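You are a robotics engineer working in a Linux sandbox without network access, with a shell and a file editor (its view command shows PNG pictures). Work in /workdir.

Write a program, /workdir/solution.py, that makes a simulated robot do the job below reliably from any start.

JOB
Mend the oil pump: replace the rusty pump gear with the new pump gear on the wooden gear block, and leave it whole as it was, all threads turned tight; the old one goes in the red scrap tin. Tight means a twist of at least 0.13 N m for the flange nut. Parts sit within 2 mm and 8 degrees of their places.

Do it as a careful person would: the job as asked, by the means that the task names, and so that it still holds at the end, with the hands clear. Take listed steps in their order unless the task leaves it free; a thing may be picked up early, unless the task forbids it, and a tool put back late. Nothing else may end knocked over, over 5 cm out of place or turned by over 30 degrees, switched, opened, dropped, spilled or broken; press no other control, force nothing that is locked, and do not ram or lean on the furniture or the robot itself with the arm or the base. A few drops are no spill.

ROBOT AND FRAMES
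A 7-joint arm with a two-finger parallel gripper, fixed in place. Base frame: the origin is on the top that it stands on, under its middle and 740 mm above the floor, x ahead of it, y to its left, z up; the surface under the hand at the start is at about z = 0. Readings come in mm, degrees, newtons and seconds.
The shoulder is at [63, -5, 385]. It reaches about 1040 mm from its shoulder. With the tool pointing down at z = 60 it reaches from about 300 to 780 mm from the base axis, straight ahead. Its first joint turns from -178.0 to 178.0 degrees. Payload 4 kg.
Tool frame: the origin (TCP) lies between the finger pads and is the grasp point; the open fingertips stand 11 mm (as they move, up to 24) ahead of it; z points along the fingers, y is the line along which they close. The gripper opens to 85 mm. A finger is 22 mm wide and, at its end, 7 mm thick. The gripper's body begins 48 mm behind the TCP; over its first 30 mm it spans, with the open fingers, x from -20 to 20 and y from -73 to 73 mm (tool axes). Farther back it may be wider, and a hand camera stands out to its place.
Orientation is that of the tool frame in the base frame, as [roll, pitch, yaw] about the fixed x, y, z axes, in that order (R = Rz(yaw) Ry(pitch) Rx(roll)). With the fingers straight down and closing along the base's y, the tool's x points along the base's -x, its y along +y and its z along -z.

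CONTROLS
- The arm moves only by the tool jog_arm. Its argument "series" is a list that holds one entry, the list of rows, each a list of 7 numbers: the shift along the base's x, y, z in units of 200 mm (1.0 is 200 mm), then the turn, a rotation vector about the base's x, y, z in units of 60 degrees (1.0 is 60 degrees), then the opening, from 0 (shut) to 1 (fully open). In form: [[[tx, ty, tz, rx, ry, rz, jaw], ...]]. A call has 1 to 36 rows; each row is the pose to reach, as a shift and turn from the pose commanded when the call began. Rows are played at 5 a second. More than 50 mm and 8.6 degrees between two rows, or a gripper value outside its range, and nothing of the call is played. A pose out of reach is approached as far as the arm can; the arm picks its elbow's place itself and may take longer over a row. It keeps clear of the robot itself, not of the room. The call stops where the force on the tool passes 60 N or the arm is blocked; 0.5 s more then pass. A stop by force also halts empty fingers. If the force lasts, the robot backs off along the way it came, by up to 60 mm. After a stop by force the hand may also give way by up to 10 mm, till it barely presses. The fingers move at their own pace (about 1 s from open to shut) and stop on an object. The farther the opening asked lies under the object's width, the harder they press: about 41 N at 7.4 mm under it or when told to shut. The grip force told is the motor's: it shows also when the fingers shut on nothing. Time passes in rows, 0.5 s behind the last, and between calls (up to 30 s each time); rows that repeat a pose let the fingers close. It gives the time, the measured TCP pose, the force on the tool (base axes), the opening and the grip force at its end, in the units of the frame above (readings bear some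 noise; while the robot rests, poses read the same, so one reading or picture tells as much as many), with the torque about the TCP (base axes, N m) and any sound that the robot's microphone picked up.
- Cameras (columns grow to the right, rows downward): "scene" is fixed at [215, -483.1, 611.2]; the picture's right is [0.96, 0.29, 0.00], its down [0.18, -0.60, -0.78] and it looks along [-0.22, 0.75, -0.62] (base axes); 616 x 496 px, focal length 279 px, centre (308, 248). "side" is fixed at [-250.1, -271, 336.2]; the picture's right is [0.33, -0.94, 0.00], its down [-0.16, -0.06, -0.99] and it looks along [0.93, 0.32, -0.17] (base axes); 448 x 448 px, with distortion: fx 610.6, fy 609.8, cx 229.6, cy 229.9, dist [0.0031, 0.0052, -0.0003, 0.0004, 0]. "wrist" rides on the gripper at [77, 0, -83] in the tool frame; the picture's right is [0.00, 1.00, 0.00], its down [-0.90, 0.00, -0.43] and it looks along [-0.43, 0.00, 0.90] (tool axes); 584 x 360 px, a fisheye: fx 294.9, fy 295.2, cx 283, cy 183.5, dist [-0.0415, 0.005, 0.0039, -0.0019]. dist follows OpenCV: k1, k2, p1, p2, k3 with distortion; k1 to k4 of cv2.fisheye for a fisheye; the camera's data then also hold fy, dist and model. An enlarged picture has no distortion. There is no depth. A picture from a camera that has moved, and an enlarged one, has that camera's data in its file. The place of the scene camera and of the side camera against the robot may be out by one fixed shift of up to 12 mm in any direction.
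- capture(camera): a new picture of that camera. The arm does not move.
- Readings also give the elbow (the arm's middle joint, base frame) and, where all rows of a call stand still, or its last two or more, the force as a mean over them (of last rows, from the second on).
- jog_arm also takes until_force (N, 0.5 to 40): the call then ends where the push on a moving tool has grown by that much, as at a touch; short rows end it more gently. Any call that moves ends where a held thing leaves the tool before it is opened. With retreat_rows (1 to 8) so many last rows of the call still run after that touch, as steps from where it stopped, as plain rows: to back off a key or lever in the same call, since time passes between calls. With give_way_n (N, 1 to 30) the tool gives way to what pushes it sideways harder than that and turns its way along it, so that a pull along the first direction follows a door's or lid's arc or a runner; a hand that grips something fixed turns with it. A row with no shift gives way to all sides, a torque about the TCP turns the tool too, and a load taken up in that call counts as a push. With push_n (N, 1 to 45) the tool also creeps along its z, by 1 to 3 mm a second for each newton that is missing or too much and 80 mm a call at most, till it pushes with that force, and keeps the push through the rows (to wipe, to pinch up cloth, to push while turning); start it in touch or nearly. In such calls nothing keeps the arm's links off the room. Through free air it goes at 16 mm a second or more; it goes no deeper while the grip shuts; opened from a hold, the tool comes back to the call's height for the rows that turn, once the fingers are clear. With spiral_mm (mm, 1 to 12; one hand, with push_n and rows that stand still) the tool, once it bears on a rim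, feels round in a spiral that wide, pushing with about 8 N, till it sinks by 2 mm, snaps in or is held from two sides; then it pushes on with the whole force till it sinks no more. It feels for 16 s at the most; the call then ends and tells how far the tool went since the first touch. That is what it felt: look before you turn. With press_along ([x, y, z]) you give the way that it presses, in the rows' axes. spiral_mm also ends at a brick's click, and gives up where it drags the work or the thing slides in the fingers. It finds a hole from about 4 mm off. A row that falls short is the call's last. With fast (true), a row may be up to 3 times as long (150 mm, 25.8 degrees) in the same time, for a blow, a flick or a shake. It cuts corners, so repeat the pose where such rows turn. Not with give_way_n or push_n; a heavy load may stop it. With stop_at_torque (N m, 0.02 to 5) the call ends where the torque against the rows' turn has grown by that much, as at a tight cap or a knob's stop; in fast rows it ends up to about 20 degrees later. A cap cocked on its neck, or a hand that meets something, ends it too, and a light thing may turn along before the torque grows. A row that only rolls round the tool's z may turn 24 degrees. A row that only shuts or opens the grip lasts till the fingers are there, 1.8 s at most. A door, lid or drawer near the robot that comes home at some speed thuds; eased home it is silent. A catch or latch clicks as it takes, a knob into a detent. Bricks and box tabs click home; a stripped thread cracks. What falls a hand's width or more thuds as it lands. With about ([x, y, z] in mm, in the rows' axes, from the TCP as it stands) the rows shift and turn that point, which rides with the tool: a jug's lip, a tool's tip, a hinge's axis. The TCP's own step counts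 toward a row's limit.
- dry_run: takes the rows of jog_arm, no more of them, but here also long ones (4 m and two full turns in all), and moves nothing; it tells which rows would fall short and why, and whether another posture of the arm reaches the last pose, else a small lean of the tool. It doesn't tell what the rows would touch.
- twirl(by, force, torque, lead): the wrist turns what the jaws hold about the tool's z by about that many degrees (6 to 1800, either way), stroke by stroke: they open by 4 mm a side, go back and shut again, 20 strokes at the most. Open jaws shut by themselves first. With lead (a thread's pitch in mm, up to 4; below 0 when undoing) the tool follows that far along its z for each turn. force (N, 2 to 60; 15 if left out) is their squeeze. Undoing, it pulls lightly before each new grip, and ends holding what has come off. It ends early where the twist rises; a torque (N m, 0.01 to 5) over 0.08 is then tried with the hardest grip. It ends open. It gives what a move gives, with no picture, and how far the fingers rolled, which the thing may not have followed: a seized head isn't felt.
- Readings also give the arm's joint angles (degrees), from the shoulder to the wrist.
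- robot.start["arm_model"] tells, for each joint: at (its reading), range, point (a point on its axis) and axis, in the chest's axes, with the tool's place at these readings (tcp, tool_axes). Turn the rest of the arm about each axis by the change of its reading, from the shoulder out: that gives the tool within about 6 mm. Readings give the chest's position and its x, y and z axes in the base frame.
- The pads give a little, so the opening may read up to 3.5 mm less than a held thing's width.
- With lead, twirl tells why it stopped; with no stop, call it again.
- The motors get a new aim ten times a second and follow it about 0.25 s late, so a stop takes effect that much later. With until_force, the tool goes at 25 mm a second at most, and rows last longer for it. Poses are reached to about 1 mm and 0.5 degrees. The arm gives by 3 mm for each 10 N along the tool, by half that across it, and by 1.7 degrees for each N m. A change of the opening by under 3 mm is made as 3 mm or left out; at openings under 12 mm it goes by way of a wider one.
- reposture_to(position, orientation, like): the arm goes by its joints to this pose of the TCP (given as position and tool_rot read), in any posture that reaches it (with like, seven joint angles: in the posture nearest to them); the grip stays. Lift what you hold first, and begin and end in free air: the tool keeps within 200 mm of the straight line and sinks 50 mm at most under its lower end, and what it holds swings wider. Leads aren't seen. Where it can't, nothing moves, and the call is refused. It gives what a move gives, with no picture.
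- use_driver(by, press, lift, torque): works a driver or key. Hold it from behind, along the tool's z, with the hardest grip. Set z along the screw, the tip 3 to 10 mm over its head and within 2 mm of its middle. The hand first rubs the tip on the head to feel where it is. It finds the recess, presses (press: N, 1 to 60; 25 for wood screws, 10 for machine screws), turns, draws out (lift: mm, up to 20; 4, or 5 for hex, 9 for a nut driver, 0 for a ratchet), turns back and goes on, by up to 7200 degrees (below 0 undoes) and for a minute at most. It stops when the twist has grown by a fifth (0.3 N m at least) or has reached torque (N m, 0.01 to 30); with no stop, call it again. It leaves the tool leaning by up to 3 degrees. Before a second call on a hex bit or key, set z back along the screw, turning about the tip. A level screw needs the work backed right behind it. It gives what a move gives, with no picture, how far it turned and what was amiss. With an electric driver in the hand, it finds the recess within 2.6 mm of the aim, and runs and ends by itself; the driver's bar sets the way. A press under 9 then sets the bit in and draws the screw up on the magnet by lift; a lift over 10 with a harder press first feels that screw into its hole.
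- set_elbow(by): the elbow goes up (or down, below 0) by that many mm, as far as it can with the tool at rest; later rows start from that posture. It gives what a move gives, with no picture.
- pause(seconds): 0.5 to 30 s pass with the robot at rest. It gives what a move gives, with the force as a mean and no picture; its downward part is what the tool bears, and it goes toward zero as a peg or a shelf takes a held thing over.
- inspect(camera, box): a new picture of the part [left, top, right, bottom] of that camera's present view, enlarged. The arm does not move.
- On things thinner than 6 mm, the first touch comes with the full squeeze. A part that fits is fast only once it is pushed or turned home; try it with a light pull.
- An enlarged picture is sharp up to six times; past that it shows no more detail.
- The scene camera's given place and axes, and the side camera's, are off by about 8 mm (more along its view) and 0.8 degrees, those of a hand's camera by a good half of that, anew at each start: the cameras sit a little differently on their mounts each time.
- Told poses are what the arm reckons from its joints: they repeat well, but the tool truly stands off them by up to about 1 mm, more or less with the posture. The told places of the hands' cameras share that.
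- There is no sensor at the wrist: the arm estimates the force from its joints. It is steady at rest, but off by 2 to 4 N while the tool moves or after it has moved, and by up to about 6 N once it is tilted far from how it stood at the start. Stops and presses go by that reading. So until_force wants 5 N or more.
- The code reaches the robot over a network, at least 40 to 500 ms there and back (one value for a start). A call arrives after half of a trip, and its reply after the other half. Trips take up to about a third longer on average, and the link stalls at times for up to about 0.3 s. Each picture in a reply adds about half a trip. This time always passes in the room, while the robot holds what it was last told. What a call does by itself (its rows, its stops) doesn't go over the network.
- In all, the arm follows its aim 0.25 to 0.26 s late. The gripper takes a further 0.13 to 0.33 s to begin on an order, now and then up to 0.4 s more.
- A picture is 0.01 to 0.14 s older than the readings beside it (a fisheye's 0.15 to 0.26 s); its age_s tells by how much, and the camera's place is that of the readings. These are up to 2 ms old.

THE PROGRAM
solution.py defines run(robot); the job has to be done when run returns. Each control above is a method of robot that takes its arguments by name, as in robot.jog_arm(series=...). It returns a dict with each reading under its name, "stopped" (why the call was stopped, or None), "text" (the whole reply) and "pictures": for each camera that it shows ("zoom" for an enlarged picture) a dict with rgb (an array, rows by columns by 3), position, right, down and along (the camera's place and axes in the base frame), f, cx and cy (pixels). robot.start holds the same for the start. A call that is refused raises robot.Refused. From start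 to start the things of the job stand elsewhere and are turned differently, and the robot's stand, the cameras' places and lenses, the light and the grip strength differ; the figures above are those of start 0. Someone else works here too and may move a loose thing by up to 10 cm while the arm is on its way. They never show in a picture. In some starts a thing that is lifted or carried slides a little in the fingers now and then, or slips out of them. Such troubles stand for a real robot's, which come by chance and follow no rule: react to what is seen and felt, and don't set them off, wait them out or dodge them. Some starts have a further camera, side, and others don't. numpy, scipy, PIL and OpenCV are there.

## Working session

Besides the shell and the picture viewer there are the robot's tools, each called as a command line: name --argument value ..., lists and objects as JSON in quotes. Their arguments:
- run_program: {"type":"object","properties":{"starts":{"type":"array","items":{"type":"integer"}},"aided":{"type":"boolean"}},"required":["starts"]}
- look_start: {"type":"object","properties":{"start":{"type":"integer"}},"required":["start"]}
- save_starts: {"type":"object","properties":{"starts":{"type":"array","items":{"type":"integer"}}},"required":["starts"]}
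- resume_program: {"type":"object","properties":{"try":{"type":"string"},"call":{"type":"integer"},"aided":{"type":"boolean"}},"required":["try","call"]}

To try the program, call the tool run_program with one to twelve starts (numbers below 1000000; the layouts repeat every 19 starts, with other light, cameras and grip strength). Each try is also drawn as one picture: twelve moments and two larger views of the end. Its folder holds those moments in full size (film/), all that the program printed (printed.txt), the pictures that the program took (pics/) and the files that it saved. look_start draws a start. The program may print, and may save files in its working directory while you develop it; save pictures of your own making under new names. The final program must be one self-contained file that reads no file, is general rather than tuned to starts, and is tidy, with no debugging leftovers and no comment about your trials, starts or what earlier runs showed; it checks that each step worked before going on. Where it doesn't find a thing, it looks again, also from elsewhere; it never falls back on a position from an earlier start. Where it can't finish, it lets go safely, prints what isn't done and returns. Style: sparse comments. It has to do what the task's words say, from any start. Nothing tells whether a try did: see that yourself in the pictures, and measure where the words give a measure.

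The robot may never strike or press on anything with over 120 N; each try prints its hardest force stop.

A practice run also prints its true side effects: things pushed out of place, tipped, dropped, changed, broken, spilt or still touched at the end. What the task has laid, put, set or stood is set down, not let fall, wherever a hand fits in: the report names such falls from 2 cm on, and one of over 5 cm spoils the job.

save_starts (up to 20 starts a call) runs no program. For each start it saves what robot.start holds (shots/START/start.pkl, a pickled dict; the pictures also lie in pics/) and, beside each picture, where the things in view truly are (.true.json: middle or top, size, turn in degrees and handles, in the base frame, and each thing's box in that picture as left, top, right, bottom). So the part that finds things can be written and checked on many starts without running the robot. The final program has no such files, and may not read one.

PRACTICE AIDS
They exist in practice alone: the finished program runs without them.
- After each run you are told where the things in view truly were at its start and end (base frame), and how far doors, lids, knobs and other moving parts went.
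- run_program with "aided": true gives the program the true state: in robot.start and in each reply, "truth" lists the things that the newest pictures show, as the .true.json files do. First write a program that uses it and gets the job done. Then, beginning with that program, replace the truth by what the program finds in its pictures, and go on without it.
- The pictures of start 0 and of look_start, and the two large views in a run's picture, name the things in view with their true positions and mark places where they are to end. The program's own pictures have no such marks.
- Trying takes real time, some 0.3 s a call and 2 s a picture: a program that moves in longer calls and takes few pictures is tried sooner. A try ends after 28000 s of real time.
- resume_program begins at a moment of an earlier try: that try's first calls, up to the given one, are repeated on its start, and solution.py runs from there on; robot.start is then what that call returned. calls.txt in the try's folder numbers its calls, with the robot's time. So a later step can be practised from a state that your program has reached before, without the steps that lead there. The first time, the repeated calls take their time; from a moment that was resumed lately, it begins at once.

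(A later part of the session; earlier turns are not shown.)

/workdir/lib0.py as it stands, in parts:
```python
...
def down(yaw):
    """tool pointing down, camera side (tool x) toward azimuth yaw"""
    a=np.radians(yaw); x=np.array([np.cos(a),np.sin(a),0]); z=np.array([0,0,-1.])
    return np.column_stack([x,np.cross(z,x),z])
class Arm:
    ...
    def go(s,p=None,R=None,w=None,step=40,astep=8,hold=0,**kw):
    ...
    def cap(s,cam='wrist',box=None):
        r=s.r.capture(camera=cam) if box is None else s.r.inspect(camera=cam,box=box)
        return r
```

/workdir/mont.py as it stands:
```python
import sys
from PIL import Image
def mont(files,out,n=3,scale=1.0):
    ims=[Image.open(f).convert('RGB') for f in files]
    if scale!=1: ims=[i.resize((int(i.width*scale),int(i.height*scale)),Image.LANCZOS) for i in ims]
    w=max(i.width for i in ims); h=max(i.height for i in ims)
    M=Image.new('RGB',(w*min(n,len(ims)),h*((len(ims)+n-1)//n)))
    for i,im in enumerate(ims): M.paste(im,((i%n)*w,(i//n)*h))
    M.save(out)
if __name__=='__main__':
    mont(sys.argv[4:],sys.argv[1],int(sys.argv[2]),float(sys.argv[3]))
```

run_program --starts '[0]' --aided true

```text
start 0: the program ran to its end; ended at 509 s after 52 calls; force stops 0; side effects: none; picture: runs/005_start0/film.png
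truly, at the start (base frame, mm): pump gear middle [325.0, 103.0, 28.0], turned 9.0 degrees; brass wear plate middle [474.0, 134.0, 55.0], turned -135.0 degrees; pump cover middle [474.0, 134.0, 69.0], turned -135.0 degrees; flange nut middle [513.0, 174.0, 82.0], turned -135.0 degrees; flange nut middle [434.0, 95.0, 82.0], turned -135.0 degrees; scrap top [512.0, 3.0, 4.0], turned -141.0 degrees; ribbed wooden rest middle [647.0, 258.0, 8.0], turned -135.0 degrees
truly, at the end (base frame, mm): pump gear middle [325.0, 103.0, 28.0], turned 9.0 degrees; brass wear plate middle [474.0, 134.0, 55.0], turned -135.0 degrees; pump cover middle [474.0, 134.0, 69.0], turned -135.0 degrees; flange nut middle [579.0, 233.0, 12.0], turned 42.0 degrees; flange nut middle [625.0, 196.0, 12.0], turned 40.0 degrees; scrap top [512.0, 3.0, 4.0], turned -141.0 degrees; red scrap tin middle [512.0, 3.0, 18.0], turned -141.0 degrees; wooden gear block middle [332.0, 35.0, 13.0], turned -135.0 degrees; ribbed wooden rest middle [650.0, 263.0, 8.0], turned -135.0 degrees; black lock washer middle [293.0, -96.0, 19.0], turned 8.0 degrees; distance sleeve middle [233.0, -35.0, 15.0], turned -25.0 degrees; oil pump leaflet middle [617.0, -171.0, 133.0], turned -136.0 degrees; needle bearing middle [233.0, -156.0, 22.0], turned -124.0 degrees; yellow-ringed gear middle [173.0, -95.0, 18.0], turned -36.0 degrees; left gear board middle [233.0, -156.0, 9.0], turned -135.0 degrees; red-ringed gear middle [293.0, -216.0, 22.0], turned -113.0 degrees
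.0, 174.0, 82.0], -135.0, 0, [76.0, 88.0]), ([434.0, 94.0, 98.0], 110.0, 2, [91.0, 104.0])]
([434.4, 93.8, 149.3], [-179.6, 0.9, -125.7], [0.2, -0.7, 0.5], 19.6, 40.7, None, 242.8)
([622.4, 190.9, 35.2], [180.0, -0.1, 164.8], [-1.0, -2.2, 0.9], 19.6, 40.7, "stopped in row 1: the force on the tool changed by as much as was asked; the commanded pose now lies on the row's line, as far along as the tool got", 249.2)
([622.5, 191.2, 35.2], [180.0, -0.1, 164.8], [-1.0, -1.6, -0.1], 32.3, 0.0, None, 250.9)
[([513.0, 174.0, 82.0], -135.0, 0, [76.0, 88.0]), ([625.0, 196.0, 12.0], 40.0, 0, [6.0, 18.0])]
([513.2, 174.0, 104.1], [179.8, -0.3, 165.2], [-0.2, -0.8, -0.4], 32.3, 0.1, None, 257.1)
([513.1, 173.6, 104.4], [179.9, -0.2, 165.2], [-0.7, -1.3, 0.6], 19.6, 40.5, None, 259.1)
([513.9, 173.6, 107.6], [-179.6, -0.4, 165.5], [-0.3, -0.2, -0.2], 29.5, 0.1, None, 329.4) ['chest axes: [[1.0, 0.0, 0.0], [0.0, 1.0, 0.0], [0.0, 0.0, 1.0]]', 'fingers rolled: -720.0', 'strokes: 5']
[([513.0, 174.0, 85.0], -135.0, 0, [79.0, 91.0]), ([625.0, 196.0, 12.0], 40.0, 0, [6.0, 18.0])]
([513.7, 173.9, 111.3], [-179.0, -0.6, 165.2], [-2.0, 0.4, 0.2], 29.5, 0.2, None, 401.1) ['chest axes: [[1.0, 0.0, 0.0], [0.0, 1.0, 0.0], [0.0, 0.0, 1.0]]', 'fingers rolled: -720.0', 'strokes: 5']
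[([513.0, 174.0, 88.0], -136.0, 0, [82.0, 94.0]), ([625.0, 196.0, 12.0], 40.0, 0, [6.0, 18.0])]
([514.3, 174.2, 114.9], [-178.5, -0.5, 165.5], [-1.0, -0.1, 0.1], 29.5, 0.1, None, 472.5) ['chest axes: [[1.0, 0.0, 0.0], [0.0, 1.0, 0.0], [0.0, 0.0, 1.0]]', 'fingers rolled: -720.0', 'strokes: 5']
[([513.0, 174.0, 91.0], -137.0, 0, [85.0, 97.0]), ([625.0, 196.0, 12.0], 40.0, 0, [6.0, 18.0])]
([515.1, 173.7, 121.3], [-179.8, -1.5, -134.3], [-0.3, -0.4, 0.1], 19.6, 41.5, 'it has come off its thread and is still held', 493.7) ['fingers rolled: -240.0', 'strokes: 2', 'stopped: it has come off its thread and is still held']
[([514.0, 173.0, 97.0], 103.0, 3, [91.0, 104.0]), ([625.0, 196.0, 12.0], 40.0, 0, [6.0, 18.0])]
([514.9, 174.4, 151.1], [-179.8, -1.4, -134.3], [-0.7, 0.0, 0.1], 19.6, 40.9, None, 496.3)
([579.7, 233.0, 36.5], [-180.0, -0.2, 165.0], [-0.9, -0.4, 1.3], 19.6, 41.0, "stopped in row 1: the force on the tool changed by as much as was asked; the commanded pose now lies on the row's line, as far along as the tool got", 502.4)
([579.8, 233.0, 36.5], [-180.0, -0.2, 165.0], [-0.8, -0.5, 0.9], 32.3, 0.1, None, 504.1)
[([579.0, 233.0, 12.0], 42.0, 0, [6.0, 18.0]), ([625.0, 196.0, 12.0], 40.0, 0, [6.0, 18.0])]
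```

```bash
cd /workdir; cat runs/005_start0/printed.txt; python3 mont.py v/a.png 4 0.75 runs/005_start0/pics/*zoom*.png
```

```text
([434.3, 94.5, 104.4], [-179.7, 0.1, 165.2], [0.0, 0.9, 0.6], 32.3, 0.0, None, 4.8)
([434.2, 94.8, 104.5], [-179.7, 0.1, 165.2], [0.2, 1.9, 0.7], 19.6, 41.1, None, 7.0)
([434.7, 94.5, 107.6], [-179.4, 0.5, 164.9], [0.8, 0.1, -0.7], 29.5, 0.1, None, 77.0) ['chest axes: [[1.0, 0.0, 0.0], [0.0, 1.0, 0.0], [0.0, 0.0, 1.0]]', 'fingers rolled: -720.0', 'strokes: 5']
[([513.0, 174.0, 82.0], -135.0, 0, [76.0, 88.0]), ([434.0, 95.0, 85.0], -136.0, 0, [79.0, 91.0])]
([434.4, 94.3, 110.2], [-180.0, 0.7, 164.8], [-0.6, -1.0, -0.8], 29.3, 0.1, None, 148.2) ['chest axes: [[1.0, 0.0, 0.0], [0.0, 1.0, 0.0], [0.0, 0.0, 1.0]]', 'fingers rolled: -720.0', 'strokes: 5']
[([513.0, 174.0, 82.0], -135.0, 0, [76.0, 88.0]), ([434.0, 95.0, 88.0], -138.0, 0, [82.0, 94.0])]
([434.7, 93.8, 113.0], [179.2, 1.1, 164.5], [-1.2, -0.1, -0.6], 29.3, 0.1, None, 218.9) ['chest axes: [[1.0, 0.0, 0.0], [0.0, 1.0, 0.0], [0.0, 0.0, 1.0]]', 'fingers rolled: -720.0', 'strokes: 5']
[([513.0, 174.0, 82.0], -135.0, 0, [76.0, 88.0]), ([434.0, 95.0, 91.0], -141.0, 0, [85.0, 97.0])]
([434.1, 93.4, 119.3], [-179.6, 0.8, -125.7], [-0.8, -0.3, 0.7], 19.6, 41.1, 'it has come off its thread and is still held', 240.2) ['fingers rolled: -250.0', 'strokes: 2', 'stopped: it has come off its thread and is still held']
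[([513.0, 174.0, 82.0], -135.0, 0, [76.0, 88.0]), ([434.0, 94.0, 98.0], 110.0, 2, [91.0, 104.0])]
([434.4, 93.8, 149.3], [-179.6, 0.9, -125.7], [0.2, -0.7, 0.5], 19.6, 40.7, None, 242.8)
([622.4, 190.9, 35.2], [180.0, -0.1, 164.8], [-1.0, -2.2, 0.9], 19.6, 40.7, "stopped in row 1: the force on the tool changed by as much as was asked; the commanded pose now lies on the row's line, as far along as the tool got", 249.2)
([622.5, 191.2, 35.2], [180.0, -0.1, 164.8], [-1.0, -1.6, -0.1], 32.3, 0.0, None, 250.9)
[([513.0, 174.0, 82.0], -135.0, 0, [76.0, 88.0]), ([625.0, 196.0, 12.0], 40.0, 0, [6.0, 18.0])]
([513.2, 174.0, 104.1], [179.8, -0.3, 165.2], [-0.2, -0.8, -0.4], 32.3, 0.1, None, 257.1)
([513.1, 173.6, 104.4], [179.9, -0.2, 165.2], [-0.7, -1.3, 0.6], 19.6, 40.5, None, 259.1)
([513.9, 173.6, 107.6], [-179.6, -0.4, 165.5], [-0.3, -0.2, -0.2], 29.5, 0.1, None, 329.4) ['chest axes: [[1.0, 0.0, 0.0], [0.0, 1.0, 0.0], [0.0, 0.0, 1.0]]', 'fingers rolled: -720.0', 'strokes: 5']
[([513.0, 174.0, 85.0], -135.0, 0, [79.0, 91.0]), ([625.0, 196.0, 12.0], 40.0, 0, [6.0, 18.0])]
([513.7, 173.9, 111.3], [-179.0, -0.6, 165.2], [-2.0, 0.4, 0.2], 29.5, 0.2, None, 401.1) ['chest axes: [[1.0, 0.0, 0.0], [0.0, 1.0, 0.0], [0.0, 0.0, 1.0]]', 'fingers rolled: -720.0', 'strokes: 5']
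[([513.0, 174.0, 88.0], -136.0, 0, [82.0, 94.0]), ([625.0, 196.0, 12.0], 40.0, 0, [6.0, 18.0])]
([514.3, 174.2, 114.9], [-178.5, -0.5, 165.5], [-1.0, -0.1, 0.1], 29.5, 0.1, None, 472.5) ['chest axes: [[1.0, 0.0, 0.0], [0.0, 1.0, 0.0], [0.0, 0.0, 1.0]]', 'fingers rolled: -720.0', 'strokes: 5']
[([513.0, 174.0, 91.0], -137.0, 0, [85.0, 97.0]), ([625.0, 196.0, 12.0], 40.0, 0, [6.0, 18.0])]
([515.1, 173.7, 121.3], [-179.8, -1.5, -134.3], [-0.3, -0.4, 0.1], 19.6, 41.5, 'it has come off its thread and is still held', 493.7) ['fingers rolled: -240.0', 'strokes: 2', 'stopped: it has come off its thread and is still held']
[([514.0, 173.0, 97.0], 103.0, 3, [91.0, 104.0]), ([625.0, 196.0, 12.0], 40.0, 0, [6.0, 18.0])]
([514.9, 174.4, 151.1], [-179.8, -1.4, -134.3], [-0.7, 0.0, 0.1], 19.6, 40.9, None, 496.3)
([579.7, 233.0, 36.5], [-180.0, -0.2, 165.0], [-0.9, -0.4, 1.3], 19.6, 41.0, "stopped in row 1: the force on the tool changed by as much as was asked; the commanded pose now lies on the row's line, as far along as the tool got", 502.4)
([579.8, 233.0, 36.5], [-180.0, -0.2, 165.0], [-0.8, -0.5, 0.9], 32.3, 0.1, None, 504.1)
[([579.0, 233.0, 12.0], 42.0, 0, [6.0, 18.0]), ([625.0, 196.0, 12.0], 40.0, 0, [6.0, 18.0])]
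```

View /workdir/v/a.png

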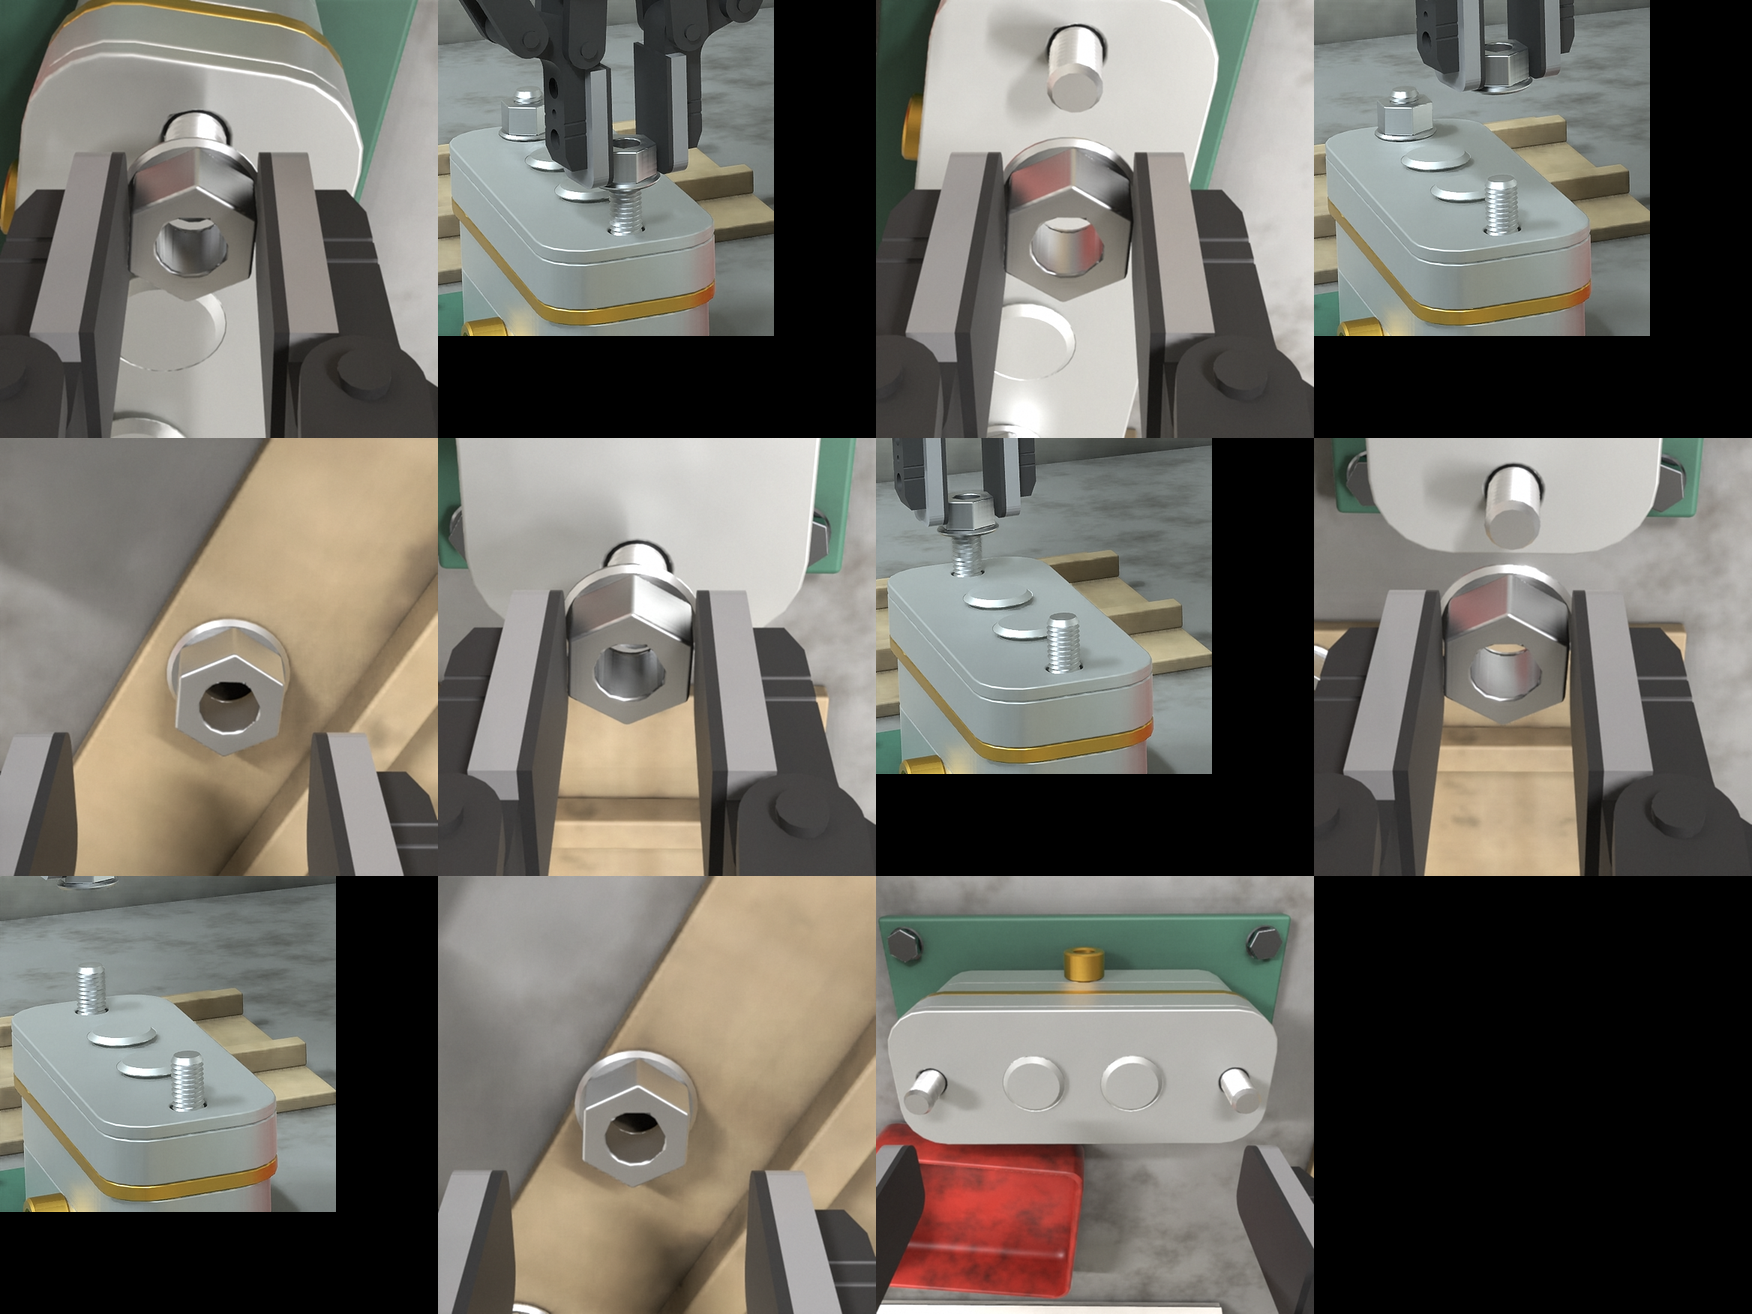

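```bash
cd /workdir; cat lib0.py > solution.py; cat >> solution.py <<'EOF'
def brief(r): return r['position'],r['tool_rot'],r['wrist_force'],r['width'],r['grasp_force'],r['stopped'],r['time']
def run(robot):
    a=Arm(robot)
    C=np.array([473.76,134.35,0]); ax=np.array([-1,-1,0])/2**.5; ay=np.array([1,-1,0])/2**.5
    rest=np.array([650,263,0.])
    def tr(name):
        return [(t['name'],t['centre'],t['yaw'],t['tilt'],t['foot_top_z'],t['size']) for t in a.cap()['truth'] if any(n in t['name'] for n in name)]
    R=down(-135)
    a.go(rest+[0,0,200],R,w=72); a.cap(box=[140,30,430,300])
    for name,zt,off in (('cover',60,45),('plate',52.8,-45)):
        a.go(C+[0,0,140],R,w=72); a.cap(box=[160,30,410,280])
        a.cap('side',box=[80,270,180,370])
        a.go(C+[0,0,zt+30],R,step=20)
        print(brief(a.go(C+[0,0,zt+19.8],R,step=20)))
        print(brief(a.go(w=0,hold=2)))
        a.cap(box=[160,30,410,280])
        a.cap('side',box=[80,270,180,370])
        print(brief(a.go(a.p+[0,0,50],step=5)))
        a.cap(box=[160,30,410,280])
        a.cap('side',box=[80,250,180,350])
        print(tr(['cover','plate','pump gear']))
        P=rest-17*ax+off*ay
        a.go(P+[0,0,140],R)
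        a.go(P+[0,0,50],R)
        print(brief(a.go(P+[0,0,30],R,until_force=6)))
        print(brief(a.go(w=70,hold=2)))
        a.go(P+[0,0,140],R)
        a.cap(box=[160,30,410,280])
        print(tr(['cover','plate','rest']))
    a.go(C+[0,0,140],R,w=85); a.cap(box=[200,60,380,240])
    a.go(C+[0,0,120]-60*ax,R,w=85); a.cap(box=[200,0,380,180])
    a.cap('side',box=[80,280,180,380])
    print(tr(['pump gear']))
EOF
```

```text
(no output)
```

resume_program --try "runs/005_start0" --call 52 --aided true

```text
start 0: the program ran to its end; ended at 558 s after 46 calls; force stops 0; side effects: none; picture: runs/006_start0/film.png
truly, at the start (base frame, mm): pump gear middle [325.0, 103.0, 28.0], turned 9.0 degrees; brass wear plate middle [474.0, 134.0, 55.0], turned -135.0 degrees; pump cover middle [474.0, 134.0, 69.0], turned -135.0 degrees; flange nut middle [513.0, 174.0, 82.0], turned -135.0 degrees; flange nut middle [434.0, 95.0, 82.0], turned -135.0 degrees; scrap top [512.0, 3.0, 4.0], turned -141.0 degrees; ribbed wooden rest middle [647.0, 258.0, 8.0], turned -135.0 degrees
truly, at the end (base frame, mm): pump gear middle [486.0, 147.0, 42.0], turned -135.0 degrees; pump gear middle [325.0, 103.0, 28.0], turned 9.0 degrees; brass wear plate middle [629.0, 306.0, 19.0], turned -135.0 degrees; pump cover middle [688.0, 239.0, 28.0], turned -136.0 degrees; flange nut middle [579.0, 233.0, 12.0], turned 42.0 degrees; flange nut middle [625.0, 196.0, 12.0], turned 40.0 degrees; rusty pump gear middle [461.0, 122.0, 42.0], turned -117.0 degrees; scrap top [512.0, 3.0, 4.0], turned -141.0 degrees; ribbed wooden rest middle [650.0, 263.0, 8.0], turned -135.0 degrees; red scrap tin middle [512.0, 3.0, 18.0], turned -141.0 degrees;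 wooden gear block middle [332.0, 35.0, 13.0], turned -135.0 degrees; oil pump leaflet middle [617.0, -171.0, 133.0], turned -136.0 degrees; black lock washer middle [293.0, -96.0, 19.0], turned 8.0 degrees; distance sleeve middle [233.0, -35.0, 15.0], turned -25.0 degrees; needle bearing middle [233.0, -156.0, 22.0], turned -124.0 degrees; yellow-ringed gear middle [173.0, -95.0, 18.0], turned -36.0 degrees
 519.8)
([473.6, 133.8, 129.8], [-180.0, 0.0, -135.3], [0.4, -1.0, -3.0], 56.0, 41.0, None, 523.3)
[('pump gear', [486.0, 147.0, 42.0], -135.0, 0, [14.0, 70.0], [42.0, 40.0, 56.0]), ('pump gear', [325.0, 103.0, 28.0], 9.0, 0, [0.0, 56.0], [42.0, 40.0, 56.0]), ('brass wear plate', [474.0, 134.0, 55.0], -135.0, 0, [52.0, 57.0], [140.0, 56.0, 5.0]), ('pump cover', [473.0, 135.0, 119.0], -135.0, 0, [108.0, 130.0], [140.0, 56.0, 22.0]), ('rusty pump gear', [461.0, 122.0, 42.0], -117.0, 0, [14.0, 70.0], [42.0, 40.0, 56.0])]
([687.9, 238.2, 96.9], [-179.8, 0.0, -135.4], [-1.3, 0.2, -2.2], 56.0, 40.1, None, 530.1)
([687.7, 238.0, 97.3], [-179.8, 0.0, -135.8], [-1.6, 0.2, 1.2], 70.4, 0.1, None, 532.0)
[('brass wear plate', [474.0, 134.0, 55.0], -135.0, 0, [52.0, 57.0], [140.0, 56.0, 5.0]), ('pump cover', [688.0, 239.0, 28.0], -136.0, 1, [15.0, 41.0], [140.0, 56.0, 22.0]), ('ribbed wooden rest', [650.0, 263.0, 8.0], -135.0, 0, [0.0, 16.0], [160.0, 170.0, 16.0])]
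([473.6, 133.8, 73.4], [180.0, 0.1, -134.9], [-0.4, -0.4, 0.1], 70.4, 0.0, None, 538.7)
([473.5, 134.2, 73.6], [180.0, 0.2, -134.8], [-0.6, -0.9, 4.4], 56.0, 40.3, None, 540.7)
([474.3, 133.8, 122.9], [180.0, 0.2, -134.9], [-0.5, -0.6, -2.8], 56.0, 39.8, None, 544.1)
[('pump gear', [486.0, 147.0, 42.0], -135.0, 0, [14.0, 70.0], [42.0, 40.0, 56.0]), ('pump gear', [325.0, 103.0, 28.0], 9.0, 0, [0.0, 56.0], [42.0, 40.0, 56.0]), ('brass wear plate', [474.0, 134.0, 104.0], -135.0, 0, [102.0, 107.0], [140.0, 56.0, 5.0]), ('pump cover', [688.0, 239.0, 28.0], -136.0, 1, [15.0, 41.0], [140.0, 56.0, 22.0]), ('rusty pump gear', [461.0, 122.0, 42.0], -117.0, 0, [14.0, 70.0], [42.0, 40.0, 56.0])]
([629.9, 306.2, 37.6], [-180.0, 0.2, -135.3], [-0.9, -0.7, -1.9], 56.0, 40.3, "stopped in row 1: the force on the tool changed by as much as was asked; the commanded pose now lies on the row's line, as far along as the tool got", 550.1)
([629.9, 306.1, 37.5], [-180.0, 0.2, -135.3], [-1.0, -0.5, 0.5], 70.4, 0.1, None, 551.8)
[('brass wear plate', [629.0, 306.0, 19.0], -135.0, 0, [16.0, 21.0], [140.0, 56.0, 5.0]), ('pump cover', [688.0, 239.0, 28.0], -136.0, 1, [15.0, 41.0], [140.0, 56.0, 22.0]), ('ribbed wooden rest', [650.0, 263.0, 8.0], -135.0, 0, [0.0, 16.0], [160.0, 170.0, 16.0])]
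[('pump gear', [486.0, 147.0, 42.0], -135.0, 0, [14.0, 70.0], [42.0, 40.0, 56.0]), ('pump gear', [325.0, 103.0, 28.0], 9.0, 0, [0.0, 56.0], [42.0, 40.0, 56.0]), ('rusty pump gear', [461.0, 122.0, 42.0], -117.0, 0, [14.0, 70.0], [42.0, 40.0, 56.0])]
```

```bash
cd /workdir; cat runs/006*/printed.txt; ls runs/006*/pics | grep zoom.png | tr '\n' ' '
```

```text
([473.6, 134.7, 79.9], [179.9, 0.0, -134.9], [-0.7, -0.1, -0.5], 72.4, 0.0, None, 517.7)
([473.7, 134.3, 80.0], [-180.0, 0.0, -135.2], [-0.8, -0.1, 0.0], 56.0, 40.8, None, 519.8)
([473.6, 133.8, 129.8], [-180.0, 0.0, -135.3], [0.4, -1.0, -3.0], 56.0, 41.0, None, 523.3)
[('pump gear', [486.0, 147.0, 42.0], -135.0, 0, [14.0, 70.0], [42.0, 40.0, 56.0]), ('pump gear', [325.0, 103.0, 28.0], 9.0, 0, [0.0, 56.0], [42.0, 40.0, 56.0]), ('brass wear plate', [474.0, 134.0, 55.0], -135.0, 0, [52.0, 57.0], [140.0, 56.0, 5.0]), ('pump cover', [473.0, 135.0, 119.0], -135.0, 0, [108.0, 130.0], [140.0, 56.0, 22.0]), ('rusty pump gear', [461.0, 122.0, 42.0], -117.0, 0, [14.0, 70.0], [42.0, 40.0, 56.0])]
([687.9, 238.2, 96.9], [-179.8, 0.0, -135.4], [-1.3, 0.2, -2.2], 56.0, 40.1, None, 530.1)
([687.7, 238.0, 97.3], [-179.8, 0.0, -135.8], [-1.6, 0.2, 1.2], 70.4, 0.1, None, 532.0)
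[('brass wear plate', [474.0, 134.0, 55.0], -135.0, 0, [52.0, 57.0], [140.0, 56.0, 5.0]), ('pump cover', [688.0, 239.0, 28.0], -136.0, 1, [15.0, 41.0], [140.0, 56.0, 22.0]), ('ribbed wooden rest', [650.0, 263.0, 8.0], -135.0, 0, [0.0, 16.0], [160.0, 170.0, 16.0])]
([473.6, 133.8, 73.4], [180.0, 0.1, -134.9], [-0.4, -0.4, 0.1], 70.4, 0.0, None, 538.7)
([473.5, 134.2, 73.6], [180.0, 0.2, -134.8], [-0.6, -0.9, 4.4], 56.0, 40.3, None, 540.7)
([474.3, 133.8, 122.9], [180.0, 0.2, -134.9], [-0.5, -0.6, -2.8], 56.0, 39.8, None, 544.1)
[('pump gear', [486.0, 147.0, 42.0], -135.0, 0, [14.0, 70.0], [42.0, 40.0, 56.0]), ('pump gear', [325.0, 103.0, 28.0], 9.0, 0, [0.0, 56.0], [42.0, 40.0, 56.0]), ('brass wear plate', [474.0, 134.0, 104.0], -135.0, 0, [102.0, 107.0], [140.0, 56.0, 5.0]), ('pump cover', [688.0, 239.0, 28.0], -136.0, 1, [15.0, 41.0], [140.0, 56.0, 22.0]), ('rusty pump gear', [461.0, 122.0, 42.0], -117.0, 0, [14.0, 70.0], [42.0, 40.0, 56.0])]
([629.9, 306.2, 37.6], [-180.0, 0.2, -135.3], [-0.9, -0.7, -1.9], 56.0, 40.3, "stopped in row 1: the force on the tool changed by as much as was asked; the commanded pose now lies on the row's line, as far along as the tool got", 550.1)
([629.9, 306.1, 37.5], [-180.0, 0.2, -135.3], [-1.0, -0.5, 0.5], 70.4, 0.1, None, 551.8)
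[('brass wear plate', [629.0, 306.0, 19.0], -135.0, 0, [16.0, 21.0], [140.0, 56.0, 5.0]), ('pump cover', [688.0, 239.0, 28.0], -136.0, 1, [15.0, 41.0], [140.0, 56.0, 22.0]), ('ribbed wooden rest', [650.0, 263.0, 8.0], -135.0, 0, [0.0, 16.0], [160.0, 170.0, 16.0])]
[('pump gear', [486.0, 147.0, 42.0], -135.0, 0, [14.0, 70.0], [42.0, 40.0, 56.0]), ('pump gear', [325.0, 103.0, 28.0], 9.0, 0, [0.0, 56.0], [42.0, 40.0, 56.0]), ('rusty pump gear', [461.0, 122.0, 42.0], -117.0, 0, [14.0, 70.0], [42.0, 40.0, 56.0])]
063_zoom.png 065_zoom.png 067_zoom.png 068_zoom.png 072_zoom.png 073_zoom.png 075_zoom.png 076_zoom.png 084_zoom.png 087_zoom.png 088_zoom.png 092_zoom.png 093_zoom.png 095_zoom.png 096_zoom.png 103_zoom.png 107_zoom.png 109_zoom.png 110_zoom.png 
```

```bash
cd /workdir/runs/006_start0/pics; python3 ../../../mont.py ../../../v/a.png 4 0.8 063_zoom.png 072_zoom.png 075_zoom.png 087_zoom.png 088_zoom.png 092_zoom.png 093_zoom.png  096_zoom.png 103_zoom.png 107_zoom.png 109_zoom.png 110_zoom.png; cat ../calls.txt | sed -n 50,75p | tr '\n' ';'
```

```text
50 506.8 s capture;51 508.6 s jog_arm;52 508.8 s inspect;53 512.3 s jog_arm;54 512.5 s inspect;55 514.7 s jog_arm;56 515.0 s inspect;57 515.3 s inspect;58 516.8 s jog_arm;59 517.7 s jog_arm;60 519.8 s jog_arm;61 520.1 s inspect;62 520.4 s inspect;63 523.3 s jog_arm;64 523.5 s inspect;65 523.9 s inspect;66 524.2 s capture;67 527.4 s jog_arm;68 528.5 s jog_arm;69 530.1 s jog_arm;70 532.0 s jog_arm;71 532.9 s jog_arm;72 533.1 s inspect;73 533.5 s capture;74 535.8 s jog_arm;75 536.0 s inspect;
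```

View /workdir/v/a.png

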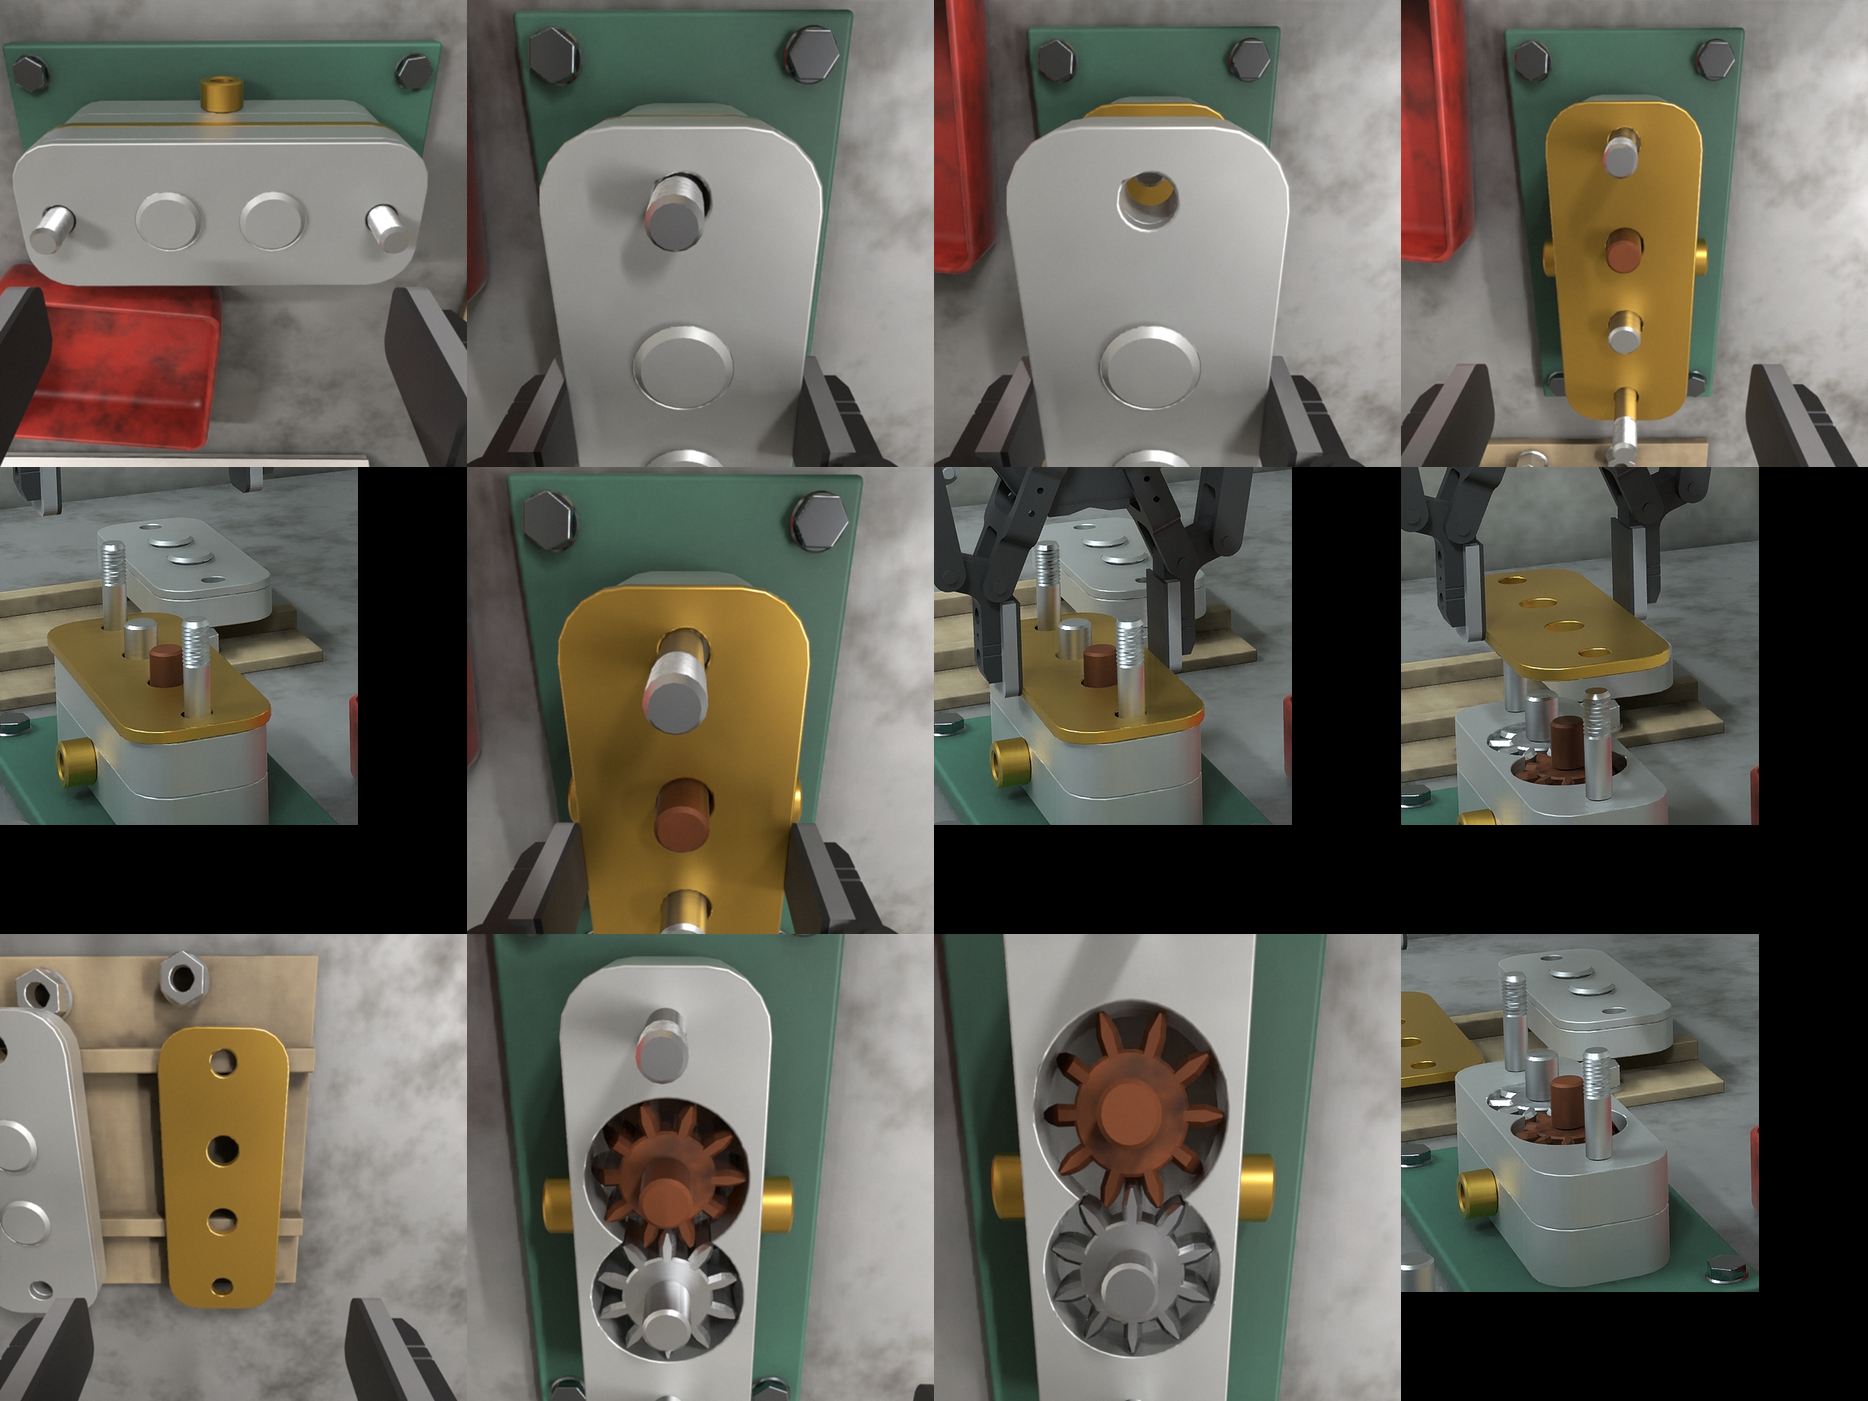

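```bash
cd /workdir; cat > lib1.py <<'EOF'
import numpy as np, cv2, pickle
from scipy.spatial.transform import Rotation as Rot
UP=np.array([0,0,1.])
def wrap(a,period=360): return (a+period/2)%period-period/2
def unit(a): return np.array([np.cos(np.radians(a)),np.sin(np.radians(a)),0.])
def turn(v): return Rot.from_rotvec(np.asarray(v,float),degrees=True).as_matrix()
def rotvec(R): return Rot.from_matrix(R).as_rotvec(degrees=True)
def down(yaw): return np.column_stack([unit(yaw),unit(yaw-90),-UP])
def heading(v): return float(np.degrees(np.arctan2(v[1],v[0])))
def tip(w): return 24.3-57.15*(1-np.sqrt(1-(w/114.3-0.103)**2))
class Arm:
    def __init__(s,robot):
        s.robot=robot; s.take(robot.start); s.aim_p,s.aim_R=s.p,s.R; s.jaw=min(85,s.width) if s.last['grasp_force']<5 else 0
        s.hub=np.array([60.,0,0])
    def take(s,r):
        s.last=r; s.p=np.array(r['position'],float); s.R=Rot.from_euler('xyz',r['tool_rot'],degrees=True).as_matrix()
        s.width=r['width']; s.force=np.array(r.get('mean force',r['wrist_force'])); s.stopped=r['stopped']
    def rows(s,poses):
        return [[[float(v) for v in (*(p-s.aim_p)/200,*rotvec(R@s.aim_R.T)/60,w/85)] for p,R,w in poses]]
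    def play(s,poses,free=True,**kw):
        for i in range(0,len(poses),36):
            part=poses[i:i+36]
            s.take(s.robot.jog_arm(series=s.rows(part),**kw))
            s.aim_p,s.aim_R,s.jaw=part[-1]
            miss=np.linalg.norm(s.p-s.aim_p)>3 or np.linalg.norm(rotvec(s.R@s.aim_R.T))>2
            if s.stopped or miss:
                if not s.stopped: print('MISS',s.aim_p,s.last['text'])
                s.aim_p,s.aim_R=s.p,s.R
                return False
            if free:
                s.aim_p=s.aim_p+0.3*(s.p-s.aim_p); s.aim_R=turn(0.3*rotvec(s.R@s.aim_R.T))@s.aim_R
        return True
    def line(s,p=None,R=None,w=None,step=35,hold=0,**kw):
        p=s.aim_p if p is None else np.asarray(p,float); R=s.aim_R if R is None else R; w=s.jaw if w is None else w
        d=p-s.aim_p; rv=rotvec(R@s.aim_R.T)
        n=int(max(1,np.ceil(np.linalg.norm(d)/step),np.ceil(np.linalg.norm(rv)/8)))
        return s.play([(s.aim_p+d*min(k/n,1),turn(rv*min(k/n,1))@s.aim_R,w) for k in range(1,n+1+hold)],**kw)
    def grip(s,w): return s.play([(s.aim_p,s.aim_R,w)],free=False)
    def bearing(s,p): return heading(p-s.hub)
    def arc(s,p,yaw,w=None):
        w=s.jaw if w is None else w; p=np.asarray(p,float)
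        a0=s.bearing(s.aim_p); a1=a0+wrap(s.bearing(p)-a0)
        r0,r1=np.hypot(*(s.aim_p-s.hub)[:2]),np.hypot(*(p-s.hub)[:2])
        y0=heading(s.aim_R[:,0]); j7=s.last['joint angles'][6]
        y0=a0+j7+wrap(y0-a0-j7); y1=a1+wrap(yaw-a1)
        n=int(np.ceil(max(1,np.linalg.norm([r1-r0,np.radians(a1-a0)*max(r0,r1),p[2]-s.aim_p[2]])/38,abs(y1-y0)/8)))
        return s.play([(s.hub+(r0+(r1-r0)*t)*unit(a0+(a1-a0)*t)+UP*(s.aim_p[2]+(p[2]-s.aim_p[2])*t),down(y0+(y1-y0)*t),w) for t in np.arange(1,n+1)/n])
    def cap(s,cam='wrist',box=None):
        return s.robot.capture(camera=cam) if box is None else s.robot.inspect(camera=cam,box=box)
    def brief(s,tag=''):
        r=s.last; print(tag,r['time'],r['position'],r['tool_rot'],'F',r['wrist_force'],'T',r['torque'],'w',r['width'],r['grasp_force'],r['stopped'],r['joint angles'])
    def tr(s,*name):
        return [(t['name'],t['centre'],t['yaw'],t['tilt']) for t in s.cap()['truth'] if any(n in t['name'] for n in name) and 'centre' in t]
EOF
cat lib1.py > solution.py; cat >> solution.py <<'EOF'
def run(robot):
    a=Arm(robot)
    a.arc([420,190,250],30); a.brief()
    for z in (25,60,105,140,220,330):
        out=[]
        for r in (180,200,220,240,260,660,680,700,720,740):
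            p=a.hub+r*unit(30)+z*UP
            d=robot.dry_run(series=a.rows([(p,down(30),85)]))
            out.append((r,d['text'][:60]))
        print(z,out)
    print(d)
    n=np.array([214,190,0.])
    a.arc(n+140*UP,0,w=32); a.brief()
    a.line(n+104.5*UP,step=15); a.brief()
    for y in (0,15,30):
        a.line(R=down(y)); a.grip(0); a.brief('grip %d'%y); a.grip(30)
        print(a.tr('nut'))
    a.line(R=down(-30)); a.brief()
    y0=-30; z=104.5
    for k in range(3):
        poses=[(n+z*UP,down(y0),0)]+[(n+z*UP,down(y0+22.5*i),0) for i in range(1,9)]
        a.play(poses,free=False); a.brief('turn')
        z+=.75
        poses=[(a.aim_p,a.aim_R,28)]+[(n+z*UP,down(y0+180),28)]+[(n+z*UP,down(y0+180-22.5*i),28) for i in range(1,9)]
        a.play(poses); a.brief('back')
        print(a.tr('nut'))
    poses=[(n+z*UP,down(y0),0)]+[(n+(z+.75*i/8)*UP,down(y0+22.5*i),0) for i in range(1,9)]
    a.play(poses,free=False,fast=True); a.brief('turn')
    z+=.75
    poses=[(a.aim_p,a.aim_R,28)]+[(n+z*UP,down(y0+180-22.5*i),28) for i in range(1,9)]
    a.play(poses,fast=True); a.brief('back')
    print(a.tr('nut'))
EOF
```

```text
(no output)
```

run_program --starts '[18]' --aided true

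```text
start 18: the program ran to its end; ended at 71 s after 88 calls; force stops 0; side effects: none; picture: runs/007_start18/film.png
truly, at the start (base frame, mm): pump gear middle [297.0, 55.0, 28.0], turned 136.0 degrees; brass wear plate middle [270.0, 190.0, 55.0], turned 0.0 degrees; pump cover middle [270.0, 190.0, 69.0], turned 0.0 degrees; flange nut middle [214.0, 190.0, 82.0], turned 0.0 degrees; flange nut middle [326.0, 190.0, 82.0], turned 0.0 degrees; scrap top [435.0, 290.0, 4.0], turned 0.0 degrees; distance sleeve middle [560.0, 140.0, 15.0], turned 110.0 degrees; black lock washer middle [560.0, 225.0, 19.0], turned 143.0 degrees; wooden gear block middle [440.0, 160.0, 13.0], turned 0.0 degrees; yellow-ringed gear middle [645.0, 140.0, 18.0], turned 99.0 degrees; needle bearing middle [645.0, 225.0, 22.0], turned 11.0 degrees; left gear board middle [645.0, 225.0, 9.0], turned 0.0 degrees; red scrap tin middle [435.0, 290.0, 18.0], turned 0.0 degrees; red-ringed gear middle [645.0, 310.0, 22.0], turned 22.0 degrees; brass synchro ring middle [730.0, 140.0, 20.0], turned 33.0 degrees; grooved shift sleeve middle [730.0, 225.0, 21.0], turned 55.0 degrees
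truly, at the end (base frame, mm): pump gear middle [297.0, 55.0, 28.0], turned 136.0 degrees; brass wear plate middle [270.0, 190.0, 55.0], turned 0.0 degrees; pump cover middle [270.0, 190.0, 69.0], turned 0.0 degrees; flange nut middle [214.0, 190.0, 85.0], turned 0.0 degrees; flange nut middle [326.0, 190.0, 82.0], turned 0.0 degrees; scrap top [435.0, 290.0, 4.0], turned 0.0 degrees; ribbed wooden rest middle [60.0, 225.0, 8.0], turned 0.0 degrees; wooden gear block middle [440.0, 160.0, 13.0], turned 0.0 degrees; red scrap tin middle [435.0, 290.0, 18.0], turned 0.0 degrees; oil pump leaflet middle [238.0, 458.0, 133.0], turned 1.0 degrees; black lock washer middle [560.0, 225.0, 19.0], turned 143.0 degrees; distance sleeve middle [560.0, 140.0, 15.0], turned 110.0 degrees; needle bearing middle [645.0, 225.0, 22.0], turned 11.0 degrees; yellow-ringed gear middle [645.0, 140.0, 18.0], turned 99.0 degrees; left gear board middle [645.0, 225.0, 9.0], turned 0.0 degrees
9.8, 104.3] [-179.8, -0.1, -0.2] F [0.2, -2.9, -0.8] T [0.22, 0.07, 0.15] w 19.7 21.2 None [50.5, 35.3, -0.1, 144.7, 0.1, -0.2, -50.8]
[('flange nut', [214.0, 190.0, 82.0], 0.0, 0), ('flange nut', [326.0, 190.0, 82.0], 0.0, 0)]
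grip 15 34.9 [214.0, 189.8, 104.2] [-179.8, -0.1, 15.0] F [-0.2, -2.1, 0.5] T [0.34, -0.05, 0.0] w 18.7 20.4 None [50.4, 35.3, -0.2, 144.6, 7.4, -0.1, -42.9]
[('flange nut', [214.0, 190.0, 82.0], 0.0, 0), ('flange nut', [326.0, 190.0, 82.0], 0.0, 0)]
grip 30 39.7 [214.0, 189.8, 104.1] [-179.9, -0.1, 30.0] F [0.6, -0.6, -0.5] T [0.19, 0.09, 0.08] w 16.8 20.7 None [50.3, 35.4, -0.2, 144.6, 14.6, 0.0, -35.1]
[('flange nut', [214.0, 190.0, 82.0], 0.0, 0), ('flange nut', [326.0, 190.0, 82.0], 0.0, 0)]
 44.0 [214.2, 189.8, 104.0] [-180.0, 0.2, -30.1] F [1.6, -1.2, -1.2] T [0.29, 0.19, -0.03] w 30.5 0.1 None [50.1, 35.4, -0.3, 144.4, -16.5, 0.2, -63.9]
turn 46.9 [214.1, 189.9, 105.4] [179.9, 0.1, 150.4] F [-0.5, -1.5, 6.4] T [0.27, 0.03, -0.09] w 16.8 21.3 None [49.4, 35.1, -1.8, 144.4, 70.9, 1.2, 28.5]
back 50.6 [214.1, 190.0, 105.9] [-179.9, -0.2, -30.6] F [0.6, -0.5, -0.4] T [0.12, 0.18, -0.05] w 28.3 0.0 None [51.3, 34.9, 0.6, 144.5, -22.2, 0.5, -59.2]
[('flange nut', [214.0, 190.0, 83.0], -180.0, 0), ('flange nut', [326.0, 190.0, 82.0], 0.0, 0)]
turn 53.6 [213.9, 189.9, 106.4] [179.7, -0.1, 150.5] F [-0.2, -1.1, 5.2] T [0.21, -0.04, -0.08] w 16.8 20.8 None [49.7, 34.8, -1.1, 144.6, 66.1, 0.5, 33.8]
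back 57.2 [213.7, 190.2, 106.0] [180.0, 0.1, -30.1] F [0.7, -1.2, -0.6] T [0.25, 0.1, 0.14] w 28.3 0.2 None [51.0, 34.9, 0.5, 144.5, -26.2, 0.8, -54.5]
[('flange nut', [214.0, 190.0, 84.0], 0.0, 0), ('flange nut', [326.0, 190.0, 82.0], 0.0, 0)]
turn 60.9 [214.3, 189.9, 106.7] [-180.0, 0.2, 150.5] F [1.1, -2.8, 1.2] T [0.21, -0.21, 0.08] w 16.8 20.6 None [48.8, 34.8, -2.8, 144.2, 62.1, 2.0, 37.4]
back 64.2 [213.9, 190.0, 106.7] [180.0, -0.1, -30.1] F [-1.0, -0.5, -0.8] T [0.14, -0.07, -0.04] w 28.3 0.0 None [51.4, 34.7, 0.9, 144.5, -29.4, 0.9, -51.3]
[('flange nut', [214.0, 190.0, 85.0], -180.0, 0), ('flange nut', [326.0, 190.0, 82.0], 0.0, 0)]
turn 67.8 [214.0, 189.7, 107.7] [179.8, -0.1, 150.3] F [0.5, -1.1, -1.1] T [0.14, 0.09, 0.08] w 16.8 21.0 None [48.8, 34.7, -2.3, 144.5, 59.4, 1.4, 40.3]
back 70.8 [214.0, 189.9, 108.0] [-179.9, 0.0, -30.2] F [-1.0, -1.4, -0.6] T [0.37, -0.21, -0.08] w 28.3 0.1 None [51.5, 34.5, 1.1, 144.5, -31.9, 1.1, -48.8]
[('flange nut', [214.0, 190.0, 85.0], 0.0, 0), ('flange nut', [326.0, 190.0, 82.0], 0.0, 0)]
```

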